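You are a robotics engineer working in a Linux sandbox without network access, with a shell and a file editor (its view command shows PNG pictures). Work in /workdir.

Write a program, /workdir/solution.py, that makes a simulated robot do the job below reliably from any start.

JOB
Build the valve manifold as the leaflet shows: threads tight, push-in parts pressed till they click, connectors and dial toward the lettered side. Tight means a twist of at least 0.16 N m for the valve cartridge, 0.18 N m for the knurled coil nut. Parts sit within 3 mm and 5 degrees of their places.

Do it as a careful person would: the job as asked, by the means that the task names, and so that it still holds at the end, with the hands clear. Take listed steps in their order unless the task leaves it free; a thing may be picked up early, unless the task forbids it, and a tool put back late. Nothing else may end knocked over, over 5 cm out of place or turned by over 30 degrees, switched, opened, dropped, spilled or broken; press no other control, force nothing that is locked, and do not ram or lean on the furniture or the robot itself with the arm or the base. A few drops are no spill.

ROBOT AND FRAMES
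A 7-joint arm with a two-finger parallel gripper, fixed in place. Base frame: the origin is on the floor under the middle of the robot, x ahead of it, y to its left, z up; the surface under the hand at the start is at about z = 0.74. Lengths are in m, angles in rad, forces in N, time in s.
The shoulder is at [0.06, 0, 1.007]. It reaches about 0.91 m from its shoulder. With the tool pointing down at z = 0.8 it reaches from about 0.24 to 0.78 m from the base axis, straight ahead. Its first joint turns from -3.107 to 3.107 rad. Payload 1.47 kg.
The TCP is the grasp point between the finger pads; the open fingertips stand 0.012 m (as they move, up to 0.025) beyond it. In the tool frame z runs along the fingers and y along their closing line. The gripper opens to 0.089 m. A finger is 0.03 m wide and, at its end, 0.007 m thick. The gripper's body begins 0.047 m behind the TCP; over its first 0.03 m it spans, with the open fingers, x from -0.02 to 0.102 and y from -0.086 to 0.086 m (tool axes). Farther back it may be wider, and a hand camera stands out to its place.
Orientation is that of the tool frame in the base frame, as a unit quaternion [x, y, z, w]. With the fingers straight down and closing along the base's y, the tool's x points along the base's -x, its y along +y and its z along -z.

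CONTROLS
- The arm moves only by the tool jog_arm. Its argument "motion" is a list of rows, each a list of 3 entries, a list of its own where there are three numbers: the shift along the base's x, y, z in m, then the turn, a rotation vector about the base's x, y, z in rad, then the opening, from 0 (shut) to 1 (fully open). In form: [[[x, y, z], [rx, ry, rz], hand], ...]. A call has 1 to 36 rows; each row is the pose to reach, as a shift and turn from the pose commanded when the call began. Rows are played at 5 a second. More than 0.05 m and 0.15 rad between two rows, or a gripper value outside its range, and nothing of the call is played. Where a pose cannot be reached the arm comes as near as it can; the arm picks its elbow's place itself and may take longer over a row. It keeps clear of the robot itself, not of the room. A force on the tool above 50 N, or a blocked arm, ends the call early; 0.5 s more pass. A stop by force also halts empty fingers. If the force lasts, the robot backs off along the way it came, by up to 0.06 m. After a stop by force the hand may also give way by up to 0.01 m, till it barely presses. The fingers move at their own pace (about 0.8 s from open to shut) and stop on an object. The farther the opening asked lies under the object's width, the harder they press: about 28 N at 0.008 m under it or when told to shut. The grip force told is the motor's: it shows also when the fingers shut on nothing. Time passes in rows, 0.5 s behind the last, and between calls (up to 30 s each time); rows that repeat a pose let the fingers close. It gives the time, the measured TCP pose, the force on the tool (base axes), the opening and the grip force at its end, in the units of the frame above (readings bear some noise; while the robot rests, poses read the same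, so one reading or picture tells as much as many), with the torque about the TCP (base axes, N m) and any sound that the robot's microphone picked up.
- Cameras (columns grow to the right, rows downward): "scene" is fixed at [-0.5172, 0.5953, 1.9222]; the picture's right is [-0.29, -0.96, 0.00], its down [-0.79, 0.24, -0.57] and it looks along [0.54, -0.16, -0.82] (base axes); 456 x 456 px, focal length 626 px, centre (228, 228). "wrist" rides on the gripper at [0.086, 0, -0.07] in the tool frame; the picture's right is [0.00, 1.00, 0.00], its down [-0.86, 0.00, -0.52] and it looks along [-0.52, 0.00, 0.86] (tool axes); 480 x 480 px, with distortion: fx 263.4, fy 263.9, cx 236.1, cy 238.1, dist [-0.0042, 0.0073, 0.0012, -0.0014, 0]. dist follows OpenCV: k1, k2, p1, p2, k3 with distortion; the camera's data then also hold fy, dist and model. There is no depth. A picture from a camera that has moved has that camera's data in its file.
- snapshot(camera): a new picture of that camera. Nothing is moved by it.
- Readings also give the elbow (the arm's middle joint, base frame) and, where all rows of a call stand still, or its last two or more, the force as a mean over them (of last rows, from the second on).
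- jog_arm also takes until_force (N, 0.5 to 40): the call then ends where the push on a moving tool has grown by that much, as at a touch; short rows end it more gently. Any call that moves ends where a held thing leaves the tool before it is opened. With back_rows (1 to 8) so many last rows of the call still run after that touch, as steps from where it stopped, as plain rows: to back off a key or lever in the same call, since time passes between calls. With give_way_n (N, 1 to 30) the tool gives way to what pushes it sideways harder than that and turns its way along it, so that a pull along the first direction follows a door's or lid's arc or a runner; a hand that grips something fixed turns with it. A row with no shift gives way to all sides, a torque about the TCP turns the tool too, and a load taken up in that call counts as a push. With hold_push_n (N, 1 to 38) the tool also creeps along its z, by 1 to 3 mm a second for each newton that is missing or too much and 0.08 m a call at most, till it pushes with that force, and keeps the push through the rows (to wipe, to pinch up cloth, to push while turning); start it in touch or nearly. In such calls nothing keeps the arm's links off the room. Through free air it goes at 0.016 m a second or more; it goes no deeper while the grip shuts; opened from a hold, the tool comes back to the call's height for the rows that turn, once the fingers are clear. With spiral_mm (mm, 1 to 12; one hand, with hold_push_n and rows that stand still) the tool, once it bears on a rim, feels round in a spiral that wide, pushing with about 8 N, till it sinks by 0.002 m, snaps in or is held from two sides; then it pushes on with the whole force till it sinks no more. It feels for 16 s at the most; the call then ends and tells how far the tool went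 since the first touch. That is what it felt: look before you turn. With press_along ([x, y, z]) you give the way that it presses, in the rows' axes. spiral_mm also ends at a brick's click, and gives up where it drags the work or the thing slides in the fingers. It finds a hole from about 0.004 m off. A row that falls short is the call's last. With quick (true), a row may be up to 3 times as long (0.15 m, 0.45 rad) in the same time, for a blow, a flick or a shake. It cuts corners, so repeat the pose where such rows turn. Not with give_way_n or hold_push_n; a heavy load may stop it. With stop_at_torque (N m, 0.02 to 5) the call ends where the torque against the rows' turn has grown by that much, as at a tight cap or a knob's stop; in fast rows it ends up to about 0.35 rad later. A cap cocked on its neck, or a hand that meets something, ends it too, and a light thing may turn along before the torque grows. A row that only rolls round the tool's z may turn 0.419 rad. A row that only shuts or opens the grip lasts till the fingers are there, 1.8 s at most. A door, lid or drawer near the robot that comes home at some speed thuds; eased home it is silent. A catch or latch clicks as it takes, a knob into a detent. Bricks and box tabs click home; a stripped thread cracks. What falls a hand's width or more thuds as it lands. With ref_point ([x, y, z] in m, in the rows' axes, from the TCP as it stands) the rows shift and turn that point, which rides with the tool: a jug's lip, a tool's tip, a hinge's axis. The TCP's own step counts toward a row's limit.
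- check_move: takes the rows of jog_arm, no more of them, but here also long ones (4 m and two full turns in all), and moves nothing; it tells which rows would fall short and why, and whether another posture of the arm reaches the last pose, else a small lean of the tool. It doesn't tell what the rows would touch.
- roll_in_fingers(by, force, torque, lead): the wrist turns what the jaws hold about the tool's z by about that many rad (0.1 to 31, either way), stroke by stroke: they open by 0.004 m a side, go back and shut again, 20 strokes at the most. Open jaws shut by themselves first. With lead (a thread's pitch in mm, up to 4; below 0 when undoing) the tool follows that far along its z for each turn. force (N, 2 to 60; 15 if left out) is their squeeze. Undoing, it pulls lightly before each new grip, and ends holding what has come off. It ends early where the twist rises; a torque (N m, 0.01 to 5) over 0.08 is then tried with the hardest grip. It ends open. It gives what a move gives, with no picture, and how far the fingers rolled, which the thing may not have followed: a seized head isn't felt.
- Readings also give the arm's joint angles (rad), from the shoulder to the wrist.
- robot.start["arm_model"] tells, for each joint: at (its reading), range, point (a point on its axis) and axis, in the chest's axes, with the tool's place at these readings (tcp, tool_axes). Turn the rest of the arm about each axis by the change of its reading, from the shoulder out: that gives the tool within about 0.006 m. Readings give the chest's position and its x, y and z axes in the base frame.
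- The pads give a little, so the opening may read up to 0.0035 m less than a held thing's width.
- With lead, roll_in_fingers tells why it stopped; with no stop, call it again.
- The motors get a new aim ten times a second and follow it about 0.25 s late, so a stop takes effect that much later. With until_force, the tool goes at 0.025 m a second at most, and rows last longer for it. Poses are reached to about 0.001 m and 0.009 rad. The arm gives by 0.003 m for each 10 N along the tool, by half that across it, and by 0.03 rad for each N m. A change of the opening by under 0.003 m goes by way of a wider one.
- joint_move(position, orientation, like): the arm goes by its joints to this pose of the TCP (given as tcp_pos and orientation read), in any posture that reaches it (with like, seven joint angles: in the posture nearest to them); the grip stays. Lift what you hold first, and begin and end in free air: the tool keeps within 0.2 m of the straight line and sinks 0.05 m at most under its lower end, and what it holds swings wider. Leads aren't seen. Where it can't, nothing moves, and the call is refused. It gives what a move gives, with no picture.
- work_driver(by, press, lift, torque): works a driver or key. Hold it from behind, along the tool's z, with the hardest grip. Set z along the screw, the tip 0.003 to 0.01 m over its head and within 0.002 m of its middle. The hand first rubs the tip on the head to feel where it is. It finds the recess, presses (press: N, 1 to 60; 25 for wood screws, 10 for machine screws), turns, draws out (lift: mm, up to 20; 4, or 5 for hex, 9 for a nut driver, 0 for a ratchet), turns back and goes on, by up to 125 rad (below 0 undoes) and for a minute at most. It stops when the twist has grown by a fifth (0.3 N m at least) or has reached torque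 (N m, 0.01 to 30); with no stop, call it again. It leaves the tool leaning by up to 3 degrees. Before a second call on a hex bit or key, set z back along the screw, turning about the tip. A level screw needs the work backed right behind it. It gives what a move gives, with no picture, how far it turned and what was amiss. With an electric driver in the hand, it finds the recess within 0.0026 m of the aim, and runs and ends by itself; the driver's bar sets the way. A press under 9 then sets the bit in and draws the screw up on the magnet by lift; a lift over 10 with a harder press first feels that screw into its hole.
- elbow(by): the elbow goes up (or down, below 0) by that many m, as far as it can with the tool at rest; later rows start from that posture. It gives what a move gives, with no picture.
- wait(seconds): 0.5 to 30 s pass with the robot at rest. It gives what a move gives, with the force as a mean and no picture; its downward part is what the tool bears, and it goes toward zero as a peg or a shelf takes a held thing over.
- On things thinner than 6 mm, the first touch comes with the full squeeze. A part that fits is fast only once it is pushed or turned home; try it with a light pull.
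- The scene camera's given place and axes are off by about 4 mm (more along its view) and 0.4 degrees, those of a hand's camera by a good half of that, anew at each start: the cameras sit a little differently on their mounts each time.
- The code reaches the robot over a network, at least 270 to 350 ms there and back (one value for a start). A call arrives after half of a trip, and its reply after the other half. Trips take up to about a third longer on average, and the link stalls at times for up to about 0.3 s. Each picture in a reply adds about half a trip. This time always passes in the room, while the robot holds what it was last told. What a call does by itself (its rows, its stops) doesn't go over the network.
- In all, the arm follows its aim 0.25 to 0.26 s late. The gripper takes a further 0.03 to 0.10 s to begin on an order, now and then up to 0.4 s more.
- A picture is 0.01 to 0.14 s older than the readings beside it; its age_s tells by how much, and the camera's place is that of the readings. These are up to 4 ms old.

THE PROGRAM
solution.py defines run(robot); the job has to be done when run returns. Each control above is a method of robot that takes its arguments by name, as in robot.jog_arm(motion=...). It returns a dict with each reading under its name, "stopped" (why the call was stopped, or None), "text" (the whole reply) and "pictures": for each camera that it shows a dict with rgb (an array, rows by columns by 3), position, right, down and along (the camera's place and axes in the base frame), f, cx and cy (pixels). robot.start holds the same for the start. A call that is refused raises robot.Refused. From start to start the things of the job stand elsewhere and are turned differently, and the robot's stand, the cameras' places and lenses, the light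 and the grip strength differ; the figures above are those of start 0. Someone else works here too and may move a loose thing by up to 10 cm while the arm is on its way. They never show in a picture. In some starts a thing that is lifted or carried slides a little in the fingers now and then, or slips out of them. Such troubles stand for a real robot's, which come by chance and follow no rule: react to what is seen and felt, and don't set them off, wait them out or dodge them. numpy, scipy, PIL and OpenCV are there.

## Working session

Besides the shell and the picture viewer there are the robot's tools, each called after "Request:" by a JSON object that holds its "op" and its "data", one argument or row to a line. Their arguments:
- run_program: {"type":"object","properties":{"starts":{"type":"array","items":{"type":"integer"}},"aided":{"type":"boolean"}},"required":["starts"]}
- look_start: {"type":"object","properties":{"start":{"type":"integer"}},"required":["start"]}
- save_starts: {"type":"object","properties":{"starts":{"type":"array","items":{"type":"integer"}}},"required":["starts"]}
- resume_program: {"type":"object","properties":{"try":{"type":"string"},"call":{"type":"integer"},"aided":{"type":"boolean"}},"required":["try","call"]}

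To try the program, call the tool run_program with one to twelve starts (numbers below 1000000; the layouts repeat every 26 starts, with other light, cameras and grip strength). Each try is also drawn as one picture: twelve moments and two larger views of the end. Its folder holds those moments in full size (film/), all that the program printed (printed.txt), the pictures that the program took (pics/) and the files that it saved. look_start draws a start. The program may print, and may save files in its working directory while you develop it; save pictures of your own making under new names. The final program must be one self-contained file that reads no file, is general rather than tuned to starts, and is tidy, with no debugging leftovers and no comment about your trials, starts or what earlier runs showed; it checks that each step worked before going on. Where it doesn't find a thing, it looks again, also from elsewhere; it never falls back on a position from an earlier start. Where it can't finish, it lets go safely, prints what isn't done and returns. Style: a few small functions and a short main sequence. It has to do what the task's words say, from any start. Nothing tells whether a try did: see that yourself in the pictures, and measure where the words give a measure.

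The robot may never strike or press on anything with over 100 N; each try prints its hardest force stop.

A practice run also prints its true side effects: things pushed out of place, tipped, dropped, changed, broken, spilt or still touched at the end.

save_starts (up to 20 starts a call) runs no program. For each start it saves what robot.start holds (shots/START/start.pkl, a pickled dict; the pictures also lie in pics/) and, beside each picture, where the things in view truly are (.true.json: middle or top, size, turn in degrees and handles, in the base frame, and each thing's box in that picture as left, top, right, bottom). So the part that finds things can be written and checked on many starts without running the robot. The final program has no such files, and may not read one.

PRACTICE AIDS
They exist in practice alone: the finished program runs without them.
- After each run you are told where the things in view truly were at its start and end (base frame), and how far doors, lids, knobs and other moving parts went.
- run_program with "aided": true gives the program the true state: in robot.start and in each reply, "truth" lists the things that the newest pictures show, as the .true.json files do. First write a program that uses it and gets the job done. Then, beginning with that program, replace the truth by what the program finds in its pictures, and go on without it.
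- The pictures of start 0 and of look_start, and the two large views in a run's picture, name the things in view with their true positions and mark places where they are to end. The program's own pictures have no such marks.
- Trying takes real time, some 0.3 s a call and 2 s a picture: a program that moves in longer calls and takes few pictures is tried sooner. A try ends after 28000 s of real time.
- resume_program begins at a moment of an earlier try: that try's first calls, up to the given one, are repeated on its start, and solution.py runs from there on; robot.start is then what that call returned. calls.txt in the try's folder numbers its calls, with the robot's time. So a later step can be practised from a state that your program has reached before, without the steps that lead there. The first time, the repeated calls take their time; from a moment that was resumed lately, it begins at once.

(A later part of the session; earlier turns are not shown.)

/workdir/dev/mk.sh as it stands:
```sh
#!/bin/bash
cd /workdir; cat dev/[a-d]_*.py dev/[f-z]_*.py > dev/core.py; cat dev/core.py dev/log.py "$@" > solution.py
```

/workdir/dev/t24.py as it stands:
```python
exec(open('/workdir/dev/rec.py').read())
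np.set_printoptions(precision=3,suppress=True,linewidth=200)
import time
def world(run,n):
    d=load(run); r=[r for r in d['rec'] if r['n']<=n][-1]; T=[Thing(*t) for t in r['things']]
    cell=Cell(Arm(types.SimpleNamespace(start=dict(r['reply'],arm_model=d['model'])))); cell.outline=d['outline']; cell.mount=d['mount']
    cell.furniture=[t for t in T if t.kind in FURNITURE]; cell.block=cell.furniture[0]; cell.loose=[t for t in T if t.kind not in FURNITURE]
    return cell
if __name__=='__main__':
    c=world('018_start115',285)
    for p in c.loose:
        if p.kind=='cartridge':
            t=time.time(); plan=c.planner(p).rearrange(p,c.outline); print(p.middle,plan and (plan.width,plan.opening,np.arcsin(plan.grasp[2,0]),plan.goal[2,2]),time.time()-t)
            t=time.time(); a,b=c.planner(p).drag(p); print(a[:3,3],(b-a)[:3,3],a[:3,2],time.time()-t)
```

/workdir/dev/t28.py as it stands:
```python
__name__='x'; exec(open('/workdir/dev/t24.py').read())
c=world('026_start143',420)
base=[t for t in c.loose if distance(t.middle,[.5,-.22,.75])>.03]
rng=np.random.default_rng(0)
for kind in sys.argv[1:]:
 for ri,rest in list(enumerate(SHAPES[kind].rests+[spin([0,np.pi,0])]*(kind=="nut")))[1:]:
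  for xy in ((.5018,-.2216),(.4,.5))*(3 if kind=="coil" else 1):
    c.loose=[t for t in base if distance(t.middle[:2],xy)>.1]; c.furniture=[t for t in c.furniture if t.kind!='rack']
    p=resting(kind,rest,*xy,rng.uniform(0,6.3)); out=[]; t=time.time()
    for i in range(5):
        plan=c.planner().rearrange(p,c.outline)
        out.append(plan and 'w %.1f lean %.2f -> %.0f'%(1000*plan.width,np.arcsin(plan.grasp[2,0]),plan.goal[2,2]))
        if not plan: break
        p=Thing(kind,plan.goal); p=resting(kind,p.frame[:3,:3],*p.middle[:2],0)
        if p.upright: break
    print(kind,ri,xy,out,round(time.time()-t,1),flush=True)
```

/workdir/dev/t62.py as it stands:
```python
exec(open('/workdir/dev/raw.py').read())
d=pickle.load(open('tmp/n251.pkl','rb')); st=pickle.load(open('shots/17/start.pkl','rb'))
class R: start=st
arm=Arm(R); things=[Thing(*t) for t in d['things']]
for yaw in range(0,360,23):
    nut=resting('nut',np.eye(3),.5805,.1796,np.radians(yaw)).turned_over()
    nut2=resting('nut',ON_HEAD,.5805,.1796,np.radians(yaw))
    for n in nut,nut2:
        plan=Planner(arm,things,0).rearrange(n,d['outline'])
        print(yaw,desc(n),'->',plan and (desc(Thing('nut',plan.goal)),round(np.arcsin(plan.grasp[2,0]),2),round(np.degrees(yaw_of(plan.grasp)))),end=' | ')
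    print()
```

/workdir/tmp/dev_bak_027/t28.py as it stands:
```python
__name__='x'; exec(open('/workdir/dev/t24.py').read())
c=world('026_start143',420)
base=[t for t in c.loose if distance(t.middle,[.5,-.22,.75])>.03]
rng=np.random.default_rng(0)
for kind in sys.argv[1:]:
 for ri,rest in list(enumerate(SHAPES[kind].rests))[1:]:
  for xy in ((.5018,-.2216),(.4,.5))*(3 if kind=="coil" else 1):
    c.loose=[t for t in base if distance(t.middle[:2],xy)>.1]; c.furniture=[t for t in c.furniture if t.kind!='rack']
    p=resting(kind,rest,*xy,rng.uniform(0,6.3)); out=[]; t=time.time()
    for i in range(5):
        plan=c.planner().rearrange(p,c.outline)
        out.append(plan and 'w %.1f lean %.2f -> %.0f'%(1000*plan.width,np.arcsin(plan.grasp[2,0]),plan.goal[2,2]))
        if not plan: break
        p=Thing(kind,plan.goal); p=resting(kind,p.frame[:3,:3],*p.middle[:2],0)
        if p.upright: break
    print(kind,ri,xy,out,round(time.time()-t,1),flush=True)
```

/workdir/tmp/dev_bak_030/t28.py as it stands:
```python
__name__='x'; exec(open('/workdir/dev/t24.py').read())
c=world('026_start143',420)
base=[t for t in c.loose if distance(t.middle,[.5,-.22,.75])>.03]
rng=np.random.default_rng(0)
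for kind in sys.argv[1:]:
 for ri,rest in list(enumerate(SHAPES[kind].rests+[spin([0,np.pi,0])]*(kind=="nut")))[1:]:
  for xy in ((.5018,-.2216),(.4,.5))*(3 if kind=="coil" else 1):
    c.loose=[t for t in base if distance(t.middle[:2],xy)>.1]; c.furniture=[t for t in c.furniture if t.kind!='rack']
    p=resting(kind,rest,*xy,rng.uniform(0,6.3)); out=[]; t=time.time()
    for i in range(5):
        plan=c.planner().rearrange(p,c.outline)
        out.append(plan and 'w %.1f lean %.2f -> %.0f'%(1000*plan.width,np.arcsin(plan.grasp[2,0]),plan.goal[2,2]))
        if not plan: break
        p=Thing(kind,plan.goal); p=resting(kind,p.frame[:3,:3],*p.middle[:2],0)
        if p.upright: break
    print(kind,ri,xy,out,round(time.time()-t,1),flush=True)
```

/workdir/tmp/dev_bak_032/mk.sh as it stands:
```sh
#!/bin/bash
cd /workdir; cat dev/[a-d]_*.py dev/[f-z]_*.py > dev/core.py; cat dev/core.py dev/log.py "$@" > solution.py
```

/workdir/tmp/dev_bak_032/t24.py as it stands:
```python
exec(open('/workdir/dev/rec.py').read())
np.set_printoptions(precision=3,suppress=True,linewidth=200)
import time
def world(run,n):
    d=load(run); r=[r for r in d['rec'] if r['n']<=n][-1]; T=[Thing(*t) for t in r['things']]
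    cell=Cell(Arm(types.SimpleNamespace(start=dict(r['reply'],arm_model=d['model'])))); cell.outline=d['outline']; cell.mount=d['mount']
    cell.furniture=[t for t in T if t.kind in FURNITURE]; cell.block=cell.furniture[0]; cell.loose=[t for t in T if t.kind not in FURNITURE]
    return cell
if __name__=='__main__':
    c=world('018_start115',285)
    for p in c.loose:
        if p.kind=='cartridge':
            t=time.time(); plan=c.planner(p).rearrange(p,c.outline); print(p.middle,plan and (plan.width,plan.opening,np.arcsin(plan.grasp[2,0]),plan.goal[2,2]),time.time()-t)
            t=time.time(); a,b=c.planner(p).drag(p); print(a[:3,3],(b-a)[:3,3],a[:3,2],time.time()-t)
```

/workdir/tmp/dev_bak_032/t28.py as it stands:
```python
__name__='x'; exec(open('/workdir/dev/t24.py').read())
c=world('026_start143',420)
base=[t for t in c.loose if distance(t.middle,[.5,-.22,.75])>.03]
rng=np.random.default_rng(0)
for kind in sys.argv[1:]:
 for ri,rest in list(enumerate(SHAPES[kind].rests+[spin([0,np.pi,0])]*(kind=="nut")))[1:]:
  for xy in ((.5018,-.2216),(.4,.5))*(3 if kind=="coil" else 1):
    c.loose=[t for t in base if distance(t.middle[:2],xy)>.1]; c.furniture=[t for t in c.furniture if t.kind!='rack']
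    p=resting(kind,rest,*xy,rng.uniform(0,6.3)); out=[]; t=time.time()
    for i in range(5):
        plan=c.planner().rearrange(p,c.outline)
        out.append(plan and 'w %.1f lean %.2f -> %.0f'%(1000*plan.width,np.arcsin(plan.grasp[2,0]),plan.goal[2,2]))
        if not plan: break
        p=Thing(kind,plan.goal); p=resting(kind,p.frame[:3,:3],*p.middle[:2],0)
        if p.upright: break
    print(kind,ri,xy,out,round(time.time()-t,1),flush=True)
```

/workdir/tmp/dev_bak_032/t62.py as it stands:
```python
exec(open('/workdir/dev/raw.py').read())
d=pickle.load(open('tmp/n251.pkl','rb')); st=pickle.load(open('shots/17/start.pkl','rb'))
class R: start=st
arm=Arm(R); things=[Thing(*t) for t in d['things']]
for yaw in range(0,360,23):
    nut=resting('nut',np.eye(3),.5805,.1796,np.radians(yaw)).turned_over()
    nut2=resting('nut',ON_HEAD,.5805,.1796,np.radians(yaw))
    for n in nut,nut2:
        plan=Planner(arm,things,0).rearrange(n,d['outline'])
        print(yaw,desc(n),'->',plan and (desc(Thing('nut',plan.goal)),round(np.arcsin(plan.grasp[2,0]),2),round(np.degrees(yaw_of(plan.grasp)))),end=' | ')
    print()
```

View /workdir/tmp/a.png

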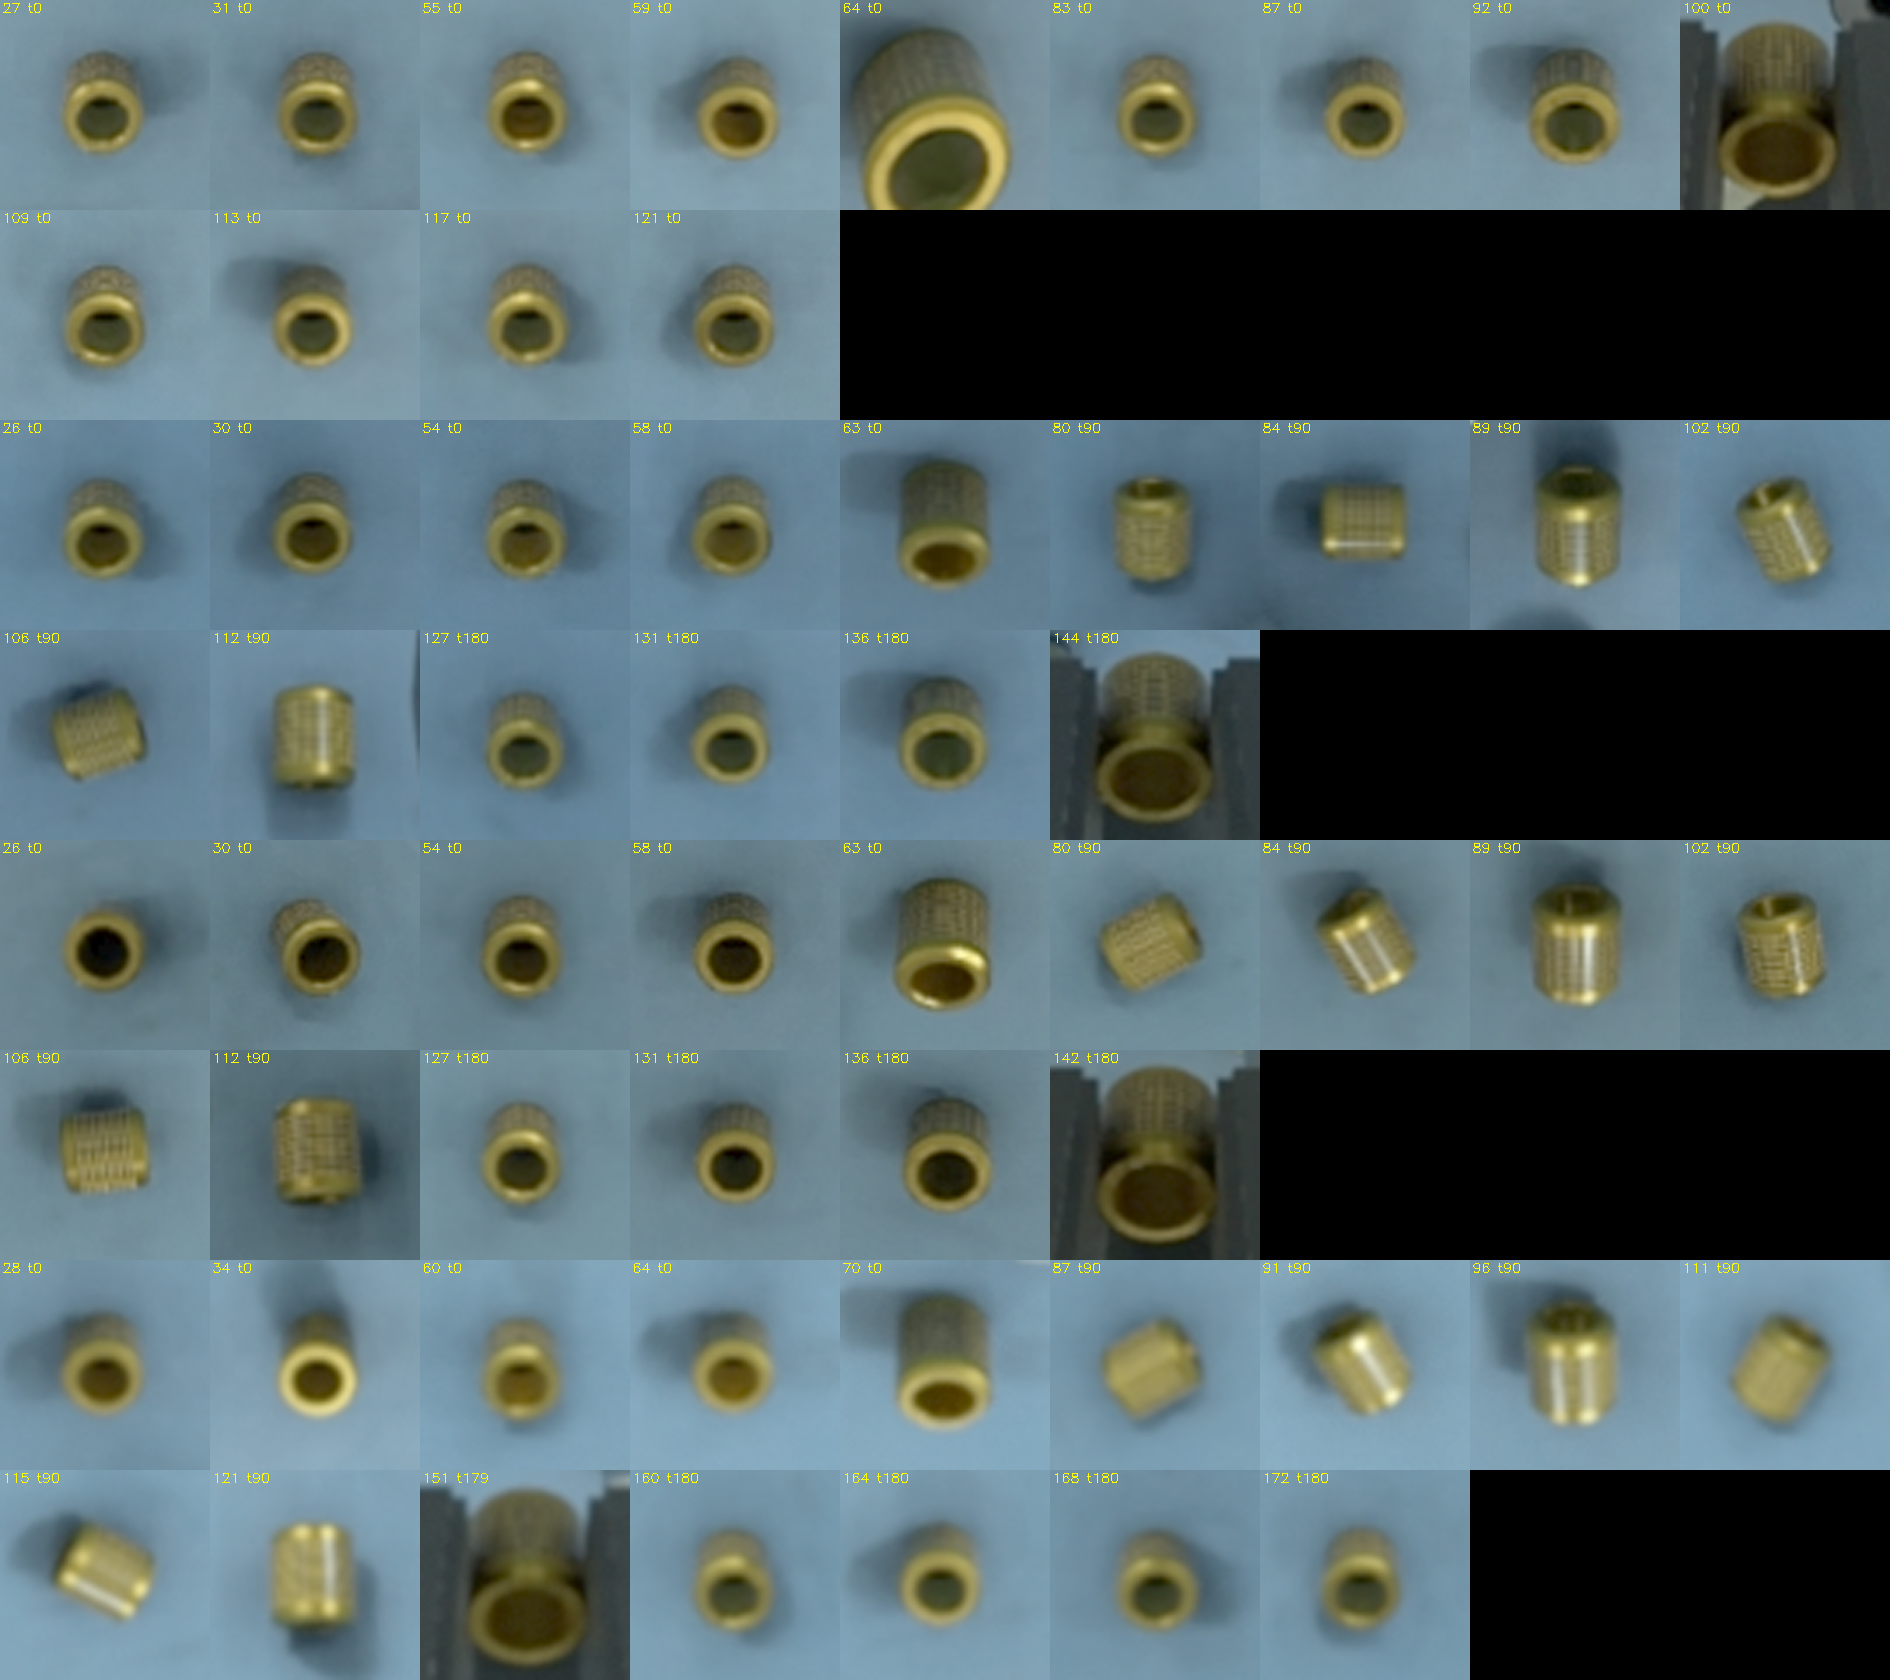

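```bash
cd /workdir; cat dev/t46.py | head -40; (time python dev/t62.py | grep -c "tilt 180)', np" ) 2>&1 | tail -5 & (timeout 550 python dev/t46.py > tmp/t46.txt 2>&1); wait; tail -40 tmp/t46.txt | cut -c1-250
```

```text
__name__='x'; exec(open('/workdir/dev/t24.py').read()); __name__='__main__'
from multiprocessing import Pool
def one(run):
    d=load(run); r=next((r for r in d['rec'] if r['step'] and r.get('things')),None)
    if r is None: return run+' none'
    c=world(run,r['n']); rng=np.random.default_rng(1); out=[]; loose0=list(c.loose); edge=[]; t0=time.time()
    for rep in range(3):
        c.loose=[t.nudged(np.r_[rng.normal(0,.001,2),0]) for t in loose0]
        for step in STEPS:
            for bore in step.bores:
                parts=[t for t in c.loose if t.kind==step.kind]
                if not parts: continue
                p=min(parts,key=lambda part: distance(part.middle,c.block.middle)+(not part.upright)); x,y,_=BORES[bore]
                seats=[c.block.frame@flat_pose(x,y+step.aside,step.seat,yaw) for yaw in step.yaws]
                plan=p.upright and c.planner(p).move(p,seats,step) or c.planner(p).rearrange(p,c.outline)
                if not plan:
                    near=[t for t in c.loose if distance(t.middle,p.middle)<.1]
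                    if c.planner(*near).rearrange(p,c.outline) and any(c.planner(t).rearrange(t,c.outline) for t in near): out.append(f'nb {p.kind}')
                    else:
                        try: c.planner(p).drag(p); out.append(f'DRAG {p.kind} {p.middle[:2]}')
                        except Trouble: out.append(f'NONE {p.kind} {p.middle[:2]}')
                elif rep==0:
                    tool=moved(plan.grasp,UP*.015); way=c.planner(p).way_inland(plan,tool,c.outline)
                    edge.append((inland(c.outline,tool[:3,3]),inland(c.outline,(way[-1] if way else tool)[:3,3]),way[0][2,3]-tool[2,3] if way else 0))
                c.loose.remove(p)
    e=np.array(edge)
    return f'{run} L{int(run.split("start")[1])%26} near-edge {(e[:,0]<.11).sum()} -> {(e[:,1]<.11).sum()} rise {e[e[:,2]>0,2].mean():.3f} {time.time()-t0:.0f}s '+'; '.join(out)
runs={}
for f in sorted(glob.glob('runs/*/rec.pkl')): runs[int(f.split('start')[1].split('/')[0])%26]=f.split('/')[1]
with Pool(2) as P:
    for m in P.imap(one,[runs[k] for k in sorted(runs)]): print(m,flush=True)
0

real	0m59.229s
user	0m37.686s
sys	0m0.084s
033_start0 L0 near-edge 10 -> 1 rise 0.025 29s 
033_start1 L1 near-edge 6 -> 0 rise 0.024 14s 
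033_start2 L2 near-edge 8 -> 0 rise 0.032 19s 
023_start133 L3 near-edge 6 -> 0 rise 0.025 15s 
033_start4 L4 near-edge 4 -> 0 rise 0.028 26s 
023_start135 L5 near-edge 7 -> 0 rise 0.034 15s 
020_start110 L6 near-edge 8 -> 0 rise 0.032 8s 
031_start189 L7 near-edge 6 -> 0 rise 0.023 8s 
020_start112 L8 near-edge 6 -> 0 rise 0.028 7s 
026_start140 L10 near-edge 5 -> 0 rise 0.037 11s 
026_start141 L11 near-edge 7 -> 0 rise 0.032 12s 
026_start142 L12 near-edge 9 -> 0 rise 0.033 20s 
026_start143 L13 near-edge 10 -> 0 rise 0.030 12s 
026_start144 L14 near-edge 7 -> 0 rise 0.028 11s 
026_start145 L15 near-edge 8 -> 0 rise 0.025 17s DRAG poppet [0.694 0.121]; DRAG poppet [0.694 0.12 ]; DRAG poppet [0.693 0.121]
030_start198 L16 near-edge 11 -> 0 rise 0.027 17s 
027_start147 L17 near-edge 8 -> 1 rise 0.032 12s 
027_start148 L18 near-edge 8 -> 0 rise 0.028 11s 
027_start149 L19 near-edge 7 -> 0 rise 0.028 11s 
027_start150 L20 near-edge 6 -> 0 rise 0.023 11s 
028_start151 L21 near-edge 6 -> 0 rise 0.027 20s nb stopper; nb stopper; nb stopper
028_start152 L22 near-edge 7 -> 0 rise 0.023 11s 
031_start179 L23 near-edge 8 -> 0 rise 0.034 16s DRAG stopper [0.15  0.735]; DRAG stopper [0.15  0.734]; DRAG stopper [0.15  0.736]
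020_start128 L24 near-edge 7 -> 0 rise 0.021 14s 
028_start155 L25 near-edge 8 -> 0 rise 0.030 14s 
```

```bash
cd /workdir; (timeout 560 python dev/t28.py strainer poppet cartridge bung stopper nut connector gauge > tmp/t28_new.txt 2>&1) & (timeout 560 python dev/t28.py coil > tmp/t28_new2.txt 2>&1); wait; cat tmp/t28_new.txt tmp/t28_new2.txt | cut -c1-190; echo; grep -c . tmp/t28_after.txt; grep None tmp/t28_after.txt; cat runs/026_start145/printed.txt | cut -c1-400
```

```text
strainer 1 (0.5018, -0.2216) ['w 16.4 lean 1.05 -> 1'] 0.1
strainer 1 (0.4, 0.5) ['w 16.4 lean 0.00 -> 0', 'w 16.4 lean 1.05 -> 1'] 1.0
poppet 1 (0.5018, -0.2216) ['w 13.6 lean 0.00 -> 0', 'w 13.6 lean 0.97 -> 1'] 0.6
poppet 1 (0.4, 0.5) ['w 13.6 lean 0.00 -> 0', 'w 13.6 lean 0.97 -> 1'] 0.6
poppet 2 (0.5018, -0.2216) ['w 13.6 lean -0.44 -> 0', 'w 13.6 lean 0.00 -> 0', 'w 13.6 lean 0.97 -> 1'] 1.8
poppet 2 (0.4, 0.5) ['w 13.6 lean -0.44 -> 0', 'w 13.6 lean 0.00 -> 0', 'w 13.6 lean 0.97 -> 1'] 1.1
cartridge 1 (0.5018, -0.2216) ['w 30.0 lean -0.60 -> 1'] 0.1
cartridge 1 (0.4, 0.5) ['w 30.0 lean 1.05 -> 1'] 0.1
bung 1 (0.5018, -0.2216) ['w 20.8 lean -0.44 -> 1'] 0.1
bung 1 (0.4, 0.5) ['w 20.8 lean -0.44 -> 1'] 0.1
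bung 2 (0.5018, -0.2216) ['w 15.5 lean -0.44 -> 0', 'w 20.8 lean 0.00 -> 0', 'w 20.8 lean -0.44 -> 1'] 1.6
bung 2 (0.4, 0.5) ['w 15.5 lean -0.44 -> 0', 'w 20.8 lean 0.00 -> 0', 'w 20.8 lean -0.44 -> 1'] 1.4
stopper 1 (0.5018, -0.2216) ['w 18.8 lean -0.44 -> 1'] 0.1
stopper 1 (0.4, 0.5) ['w 18.8 lean 0.00 -> 0', 'w 18.8 lean -0.44 -> 1'] 0.6
stopper 2 (0.5018, -0.2216) ['w 12.5 lean -0.44 -> 0', 'w 18.8 lean 0.00 -> 0', 'w 18.8 lean -0.44 -> 1'] 1.9
stopper 2 (0.4, 0.5) ['w 12.5 lean -0.44 -> 0', 'w 18.8 lean 0.00 -> 0', 'w 18.8 lean -0.44 -> 1'] 1.5
nut 1 (0.5018, -0.2216) ['w 28.0 lean -0.44 -> 1'] 0.1
nut 1 (0.4, 0.5) ['w 28.0 lean -0.44 -> 1'] 0.1
nut 2 (0.5018, -0.2216) ['w 28.0 lean 1.13 -> 0', 'w 28.0 lean 0.00 -> 0', 'w 28.0 lean -0.44 -> 1'] 2.2
nut 2 (0.4, 0.5) ['w 28.0 lean 1.13 -> 0', 'w 28.0 lean 0.00 -> 0', 'w 28.0 lean -0.44 -> 1'] 2.0
connector 1 (0.5018, -0.2216) ['w 26.0 lean -0.44 -> 1'] 0.1
connector 1 (0.4, 0.5) ['w 26.0 lean 0.00 -> 0', 'w 26.0 lean -0.44 -> 1'] 0.7
connector 2 (0.5018, -0.2216) ['w 26.0 lean -0.44 -> 1'] 0.1
connector 2 (0.4, 0.5) ['w 26.0 lean 1.05 -> 1'] 0.1
connector 3 (0.5018, -0.2216) ['w 26.0 lean -0.44 -> 0', 'w 26.0 lean 0.00 -> 0', 'w 26.0 lean -0.44 -> 1'] 1.7
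connector 3 (0.4, 0.5) ['w 26.0 lean -0.44 -> 0', 'w 26.0 lean 0.00 -> 0', 'w 26.0 lean -0.44 -> 1'] 1.2
gauge 1 (0.5018, -0.2216) ['w 42.0 lean -0.44 -> 1'] 0.1
gauge 1 (0.4, 0.5) ['w 42.0 lean -0.44 -> 1'] 0.0
gauge 2 (0.5018, -0.2216) ['w 42.0 lean -0.44 -> 1'] 0.1
gauge 2 (0.4, 0.5) ['w 42.0 lean 0.97 -> 1'] 0.1
gauge 3 (0.5018, -0.2216) ['w 21.0 lean -0.20 -> 1'] 0.1
gauge 3 (0.4, 0.5) ['w 21.0 lean -0.20 -> 1'] 0.1
gauge 4 (0.5018, -0.2216) ['w 21.0 lean -0.20 -> 1'] 0.1
gauge 4 (0.4, 0.5) ['w 21.0 lean 0.20 -> 1'] 0.2
coil 1 (0.5018, -0.2216) ['w 38.0 lean 0.97 -> 0', 'w 38.0 lean 0.00 -> 0', 'w 38.0 lean 0.97 -> 1'] 1.3
coil 1 (0.4, 0.5) ['w 38.0 lean -0.44 -> 0', 'w 38.0 lean -0.44 -> 1'] 0.2
coil 1 (0.5018, -0.2216) ['w 38.0 lean -0.44 -> 0', 'w 38.0 lean -0.44 -> 1'] 0.3
coil 1 (0.4, 0.5) ['w 38.0 lean -0.44 -> 0', 'w 38.0 lean -0.44 -> 1'] 0.2
coil 1 (0.5018, -0.2216) ['w 38.0 lean -0.44 -> 0', 'w 38.0 lean -0.44 -> 1'] 0.3
coil 1 (0.4, 0.5) ['w 38.0 lean -0.44 -> 0', 'w 38.0 lean -0.44 -> 1'] 0.2
coil 2 (0.5018, -0.2216) ['w 38.0 lean 0.00 -> -1', 'w 38.0 lean -0.44 -> 0', 'w 38.0 lean -0.44 -> 1'] 3.0
coil 2 (0.4, 0.5) ['w 38.0 lean 0.00 -> -1', 'w 38.0 lean -0.44 -> 0', 'w 38.0 lean -0.44 -> 1'] 1.8
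coil 2 (0.5018, -0.2216) ['w 38.0 lean 0.00 -> -1', 'w 38.0 lean -0.44 -> 0', 'w 38.0 lean -0.44 -> 1'] 3.6
coil 2 (0.4, 0.5) ['w 38.0 lean 0.00 -> -1', 'w 38.0 lean -0.44 -> 0', 'w 38.0 lean -0.44 -> 1'] 2.2
coil 2 (0.5018, -0.2216) ['w 38.0 lean 0.00 -> -1', 'w 38.0 lean 0.97 -> 0', 'w 38.0 lean 0.97 -> 1'] 2.8
coil 2 (0.4, 0.5) ['w 38.0 lean 0.00 -> -1', 'w 38.0 lean -0.44 -> 0', 'w 38.0 lean -0.44 -> 1'] 1.8
coil 3 (0.5018, -0.2216) ['w 38.0 lean -0.60 -> 1'] 0.1
coil 3 (0.4, 0.5) ['w 40.0 lean 0.00 -> 0', 'w 38.0 lean 0.80 -> 1'] 0.8
coil 3 (0.5018, -0.2216) ['w 38.0 lean 0.80 -> 1'] 0.1
coil 3 (0.4, 0.5) ['w 40.0 lean 0.00 -> 0', 'w 38.0 lean 0.80 -> 1'] 0.6
coil 3 (0.5018, -0.2216) ['w 38.0 lean -0.60 -> 1'] 0.1
coil 3 (0.4, 0.5) ['w 38.0 lean 0.80 -> 1'] 0.0
coil 4 (0.5018, -0.2216) ['w 38.0 lean 0.80 -> 1'] 0.1
coil 4 (0.4, 0.5) ['w 38.0 lean 0.80 -> 1'] 0.0
coil 4 (0.5018, -0.2216) ['w 38.0 lean -0.60 -> 1'] 0.1
coil 4 (0.4, 0.5) ['w 40.0 lean 0.00 -> 0', 'w 38.0 lean -0.60 -> 1'] 0.7
coil 4 (0.5018, -0.2216) ['w 38.0 lean 0.80 -> 1'] 0.1
coil 4 (0.4, 0.5) ['w 38.0 lean 0.97 -> 1'] 0.1

58
survey differs ['poppet'] lack []
put down poppet(0.3309 -0.0154 0.751 yaw 10 tilt 0) 166
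put down stopper(0.4020 0.4843 0.749 yaw 50 tilt 90) 387
put down stopper(0.5998 -0.1603 0.749 yaw 32 tilt 90) 411
put down gauge(0.3528 0.4687 0.750 yaw 110 tilt 90) 681
put down gauge(0.3601 -0.1806 0.750 yaw -101 tilt 90) 704
The manifold is built.
clock 1726.6 calls 742 MB 256 cpu 104
```

```bash
cd /workdir; cp dev/core.py tmp/core_new.py; cp tmp/solution_032.py dev/core.py; sed 's/\[runs\[k\] for k in sorted(runs)\]/[runs[15],runs[21]]/' dev/t46.py > dev/t66.py; python dev/t66.py; cp tmp/core_new.py dev/core.py
```

```text
026_start145 L15 near-edge 8 -> 0 rise 0.025 18s DRAG poppet [0.694 0.121]; DRAG poppet [0.694 0.12 ]; DRAG poppet [0.693 0.121]
028_start151 L21 near-edge 6 -> 0 rise 0.027 22s nb stopper; nb stopper; nb stopper
```

```bash
cd /workdir; dev/mk.sh; cp dev/core.py solution.py; diff tmp/solution_032.py solution.py; awk 'length>120' solution.py | wc -l; python -c "import solution"
```

```text
228c228
<                                       [(-0.042, -0.054, -0.160), (0.042, 0.054, -0.077)],
---
>                                       [(-0.048, -0.054, -0.160), (0.042, 0.054, -0.077)],
798c798
< ON_HEAD, ON_SIDE = spin([0, np.pi, 0]), [spin([0, np.pi / 2, 0]) @ spin(UP * turn) for turn in TURNS[6:19]]
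---
> ON_HEAD, ON_SIDE = spin([0, np.pi, 0]), [spin([0, np.pi / 2, 0]) @ spin(UP * turn) for turn in TURNS]
921c921
<             return self.move(part, poses(ON_SIDE if on_head else [np.eye(3)], spots, low), **how)
---
>             return self.move(part, poses(sides if on_head else [np.eye(3)], spots, low), **how)
923a924
>         sides = ON_SIDE[6:19] if kind == "coil" else ON_SIDE        # a coil cannot lie on its terminal
982c983,988
<         self.bias = 0.0             # turns looks and grasps, so that what fails twice is tried in another way
---
>         self.failures = 0           # of the step in hand
> 
>     @property
>     def bias(self):
>         """Turns looks and grasps, so that what fails twice is tried in another way."""
>         return 2.4 * max(self.failures - 1, 0)
1234c1240
<     if step.push and not arm.clicked:
---
>     if step.push:
1238,1239c1244,1249
<     heights = [standing_proud(arm, part, push) for push in (22, 30, 38) if not arm.clicked]
<     if not arm.clicked and heights[-1] > 0.001:
---
>     if step.push and arm.clicked:
>         return
>     for push in (22, 30, 38):
>         if (height := standing_proud(arm, part, push)) < 0.0015 and arm.clicked:
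>             return
>     if height > (0.003 if arm.clicked else 0.001):
1269c1279
<     if step.kind == "nut":      # it takes from one end only
---
>     if step.kind == "nut" and cell.failures:        # it takes from one end only, but the grip is doubted first
1342c1352
<         cell.bias = 2.4 * max(attempt - 1, 0)
---
>         cell.failures = attempt
0
```

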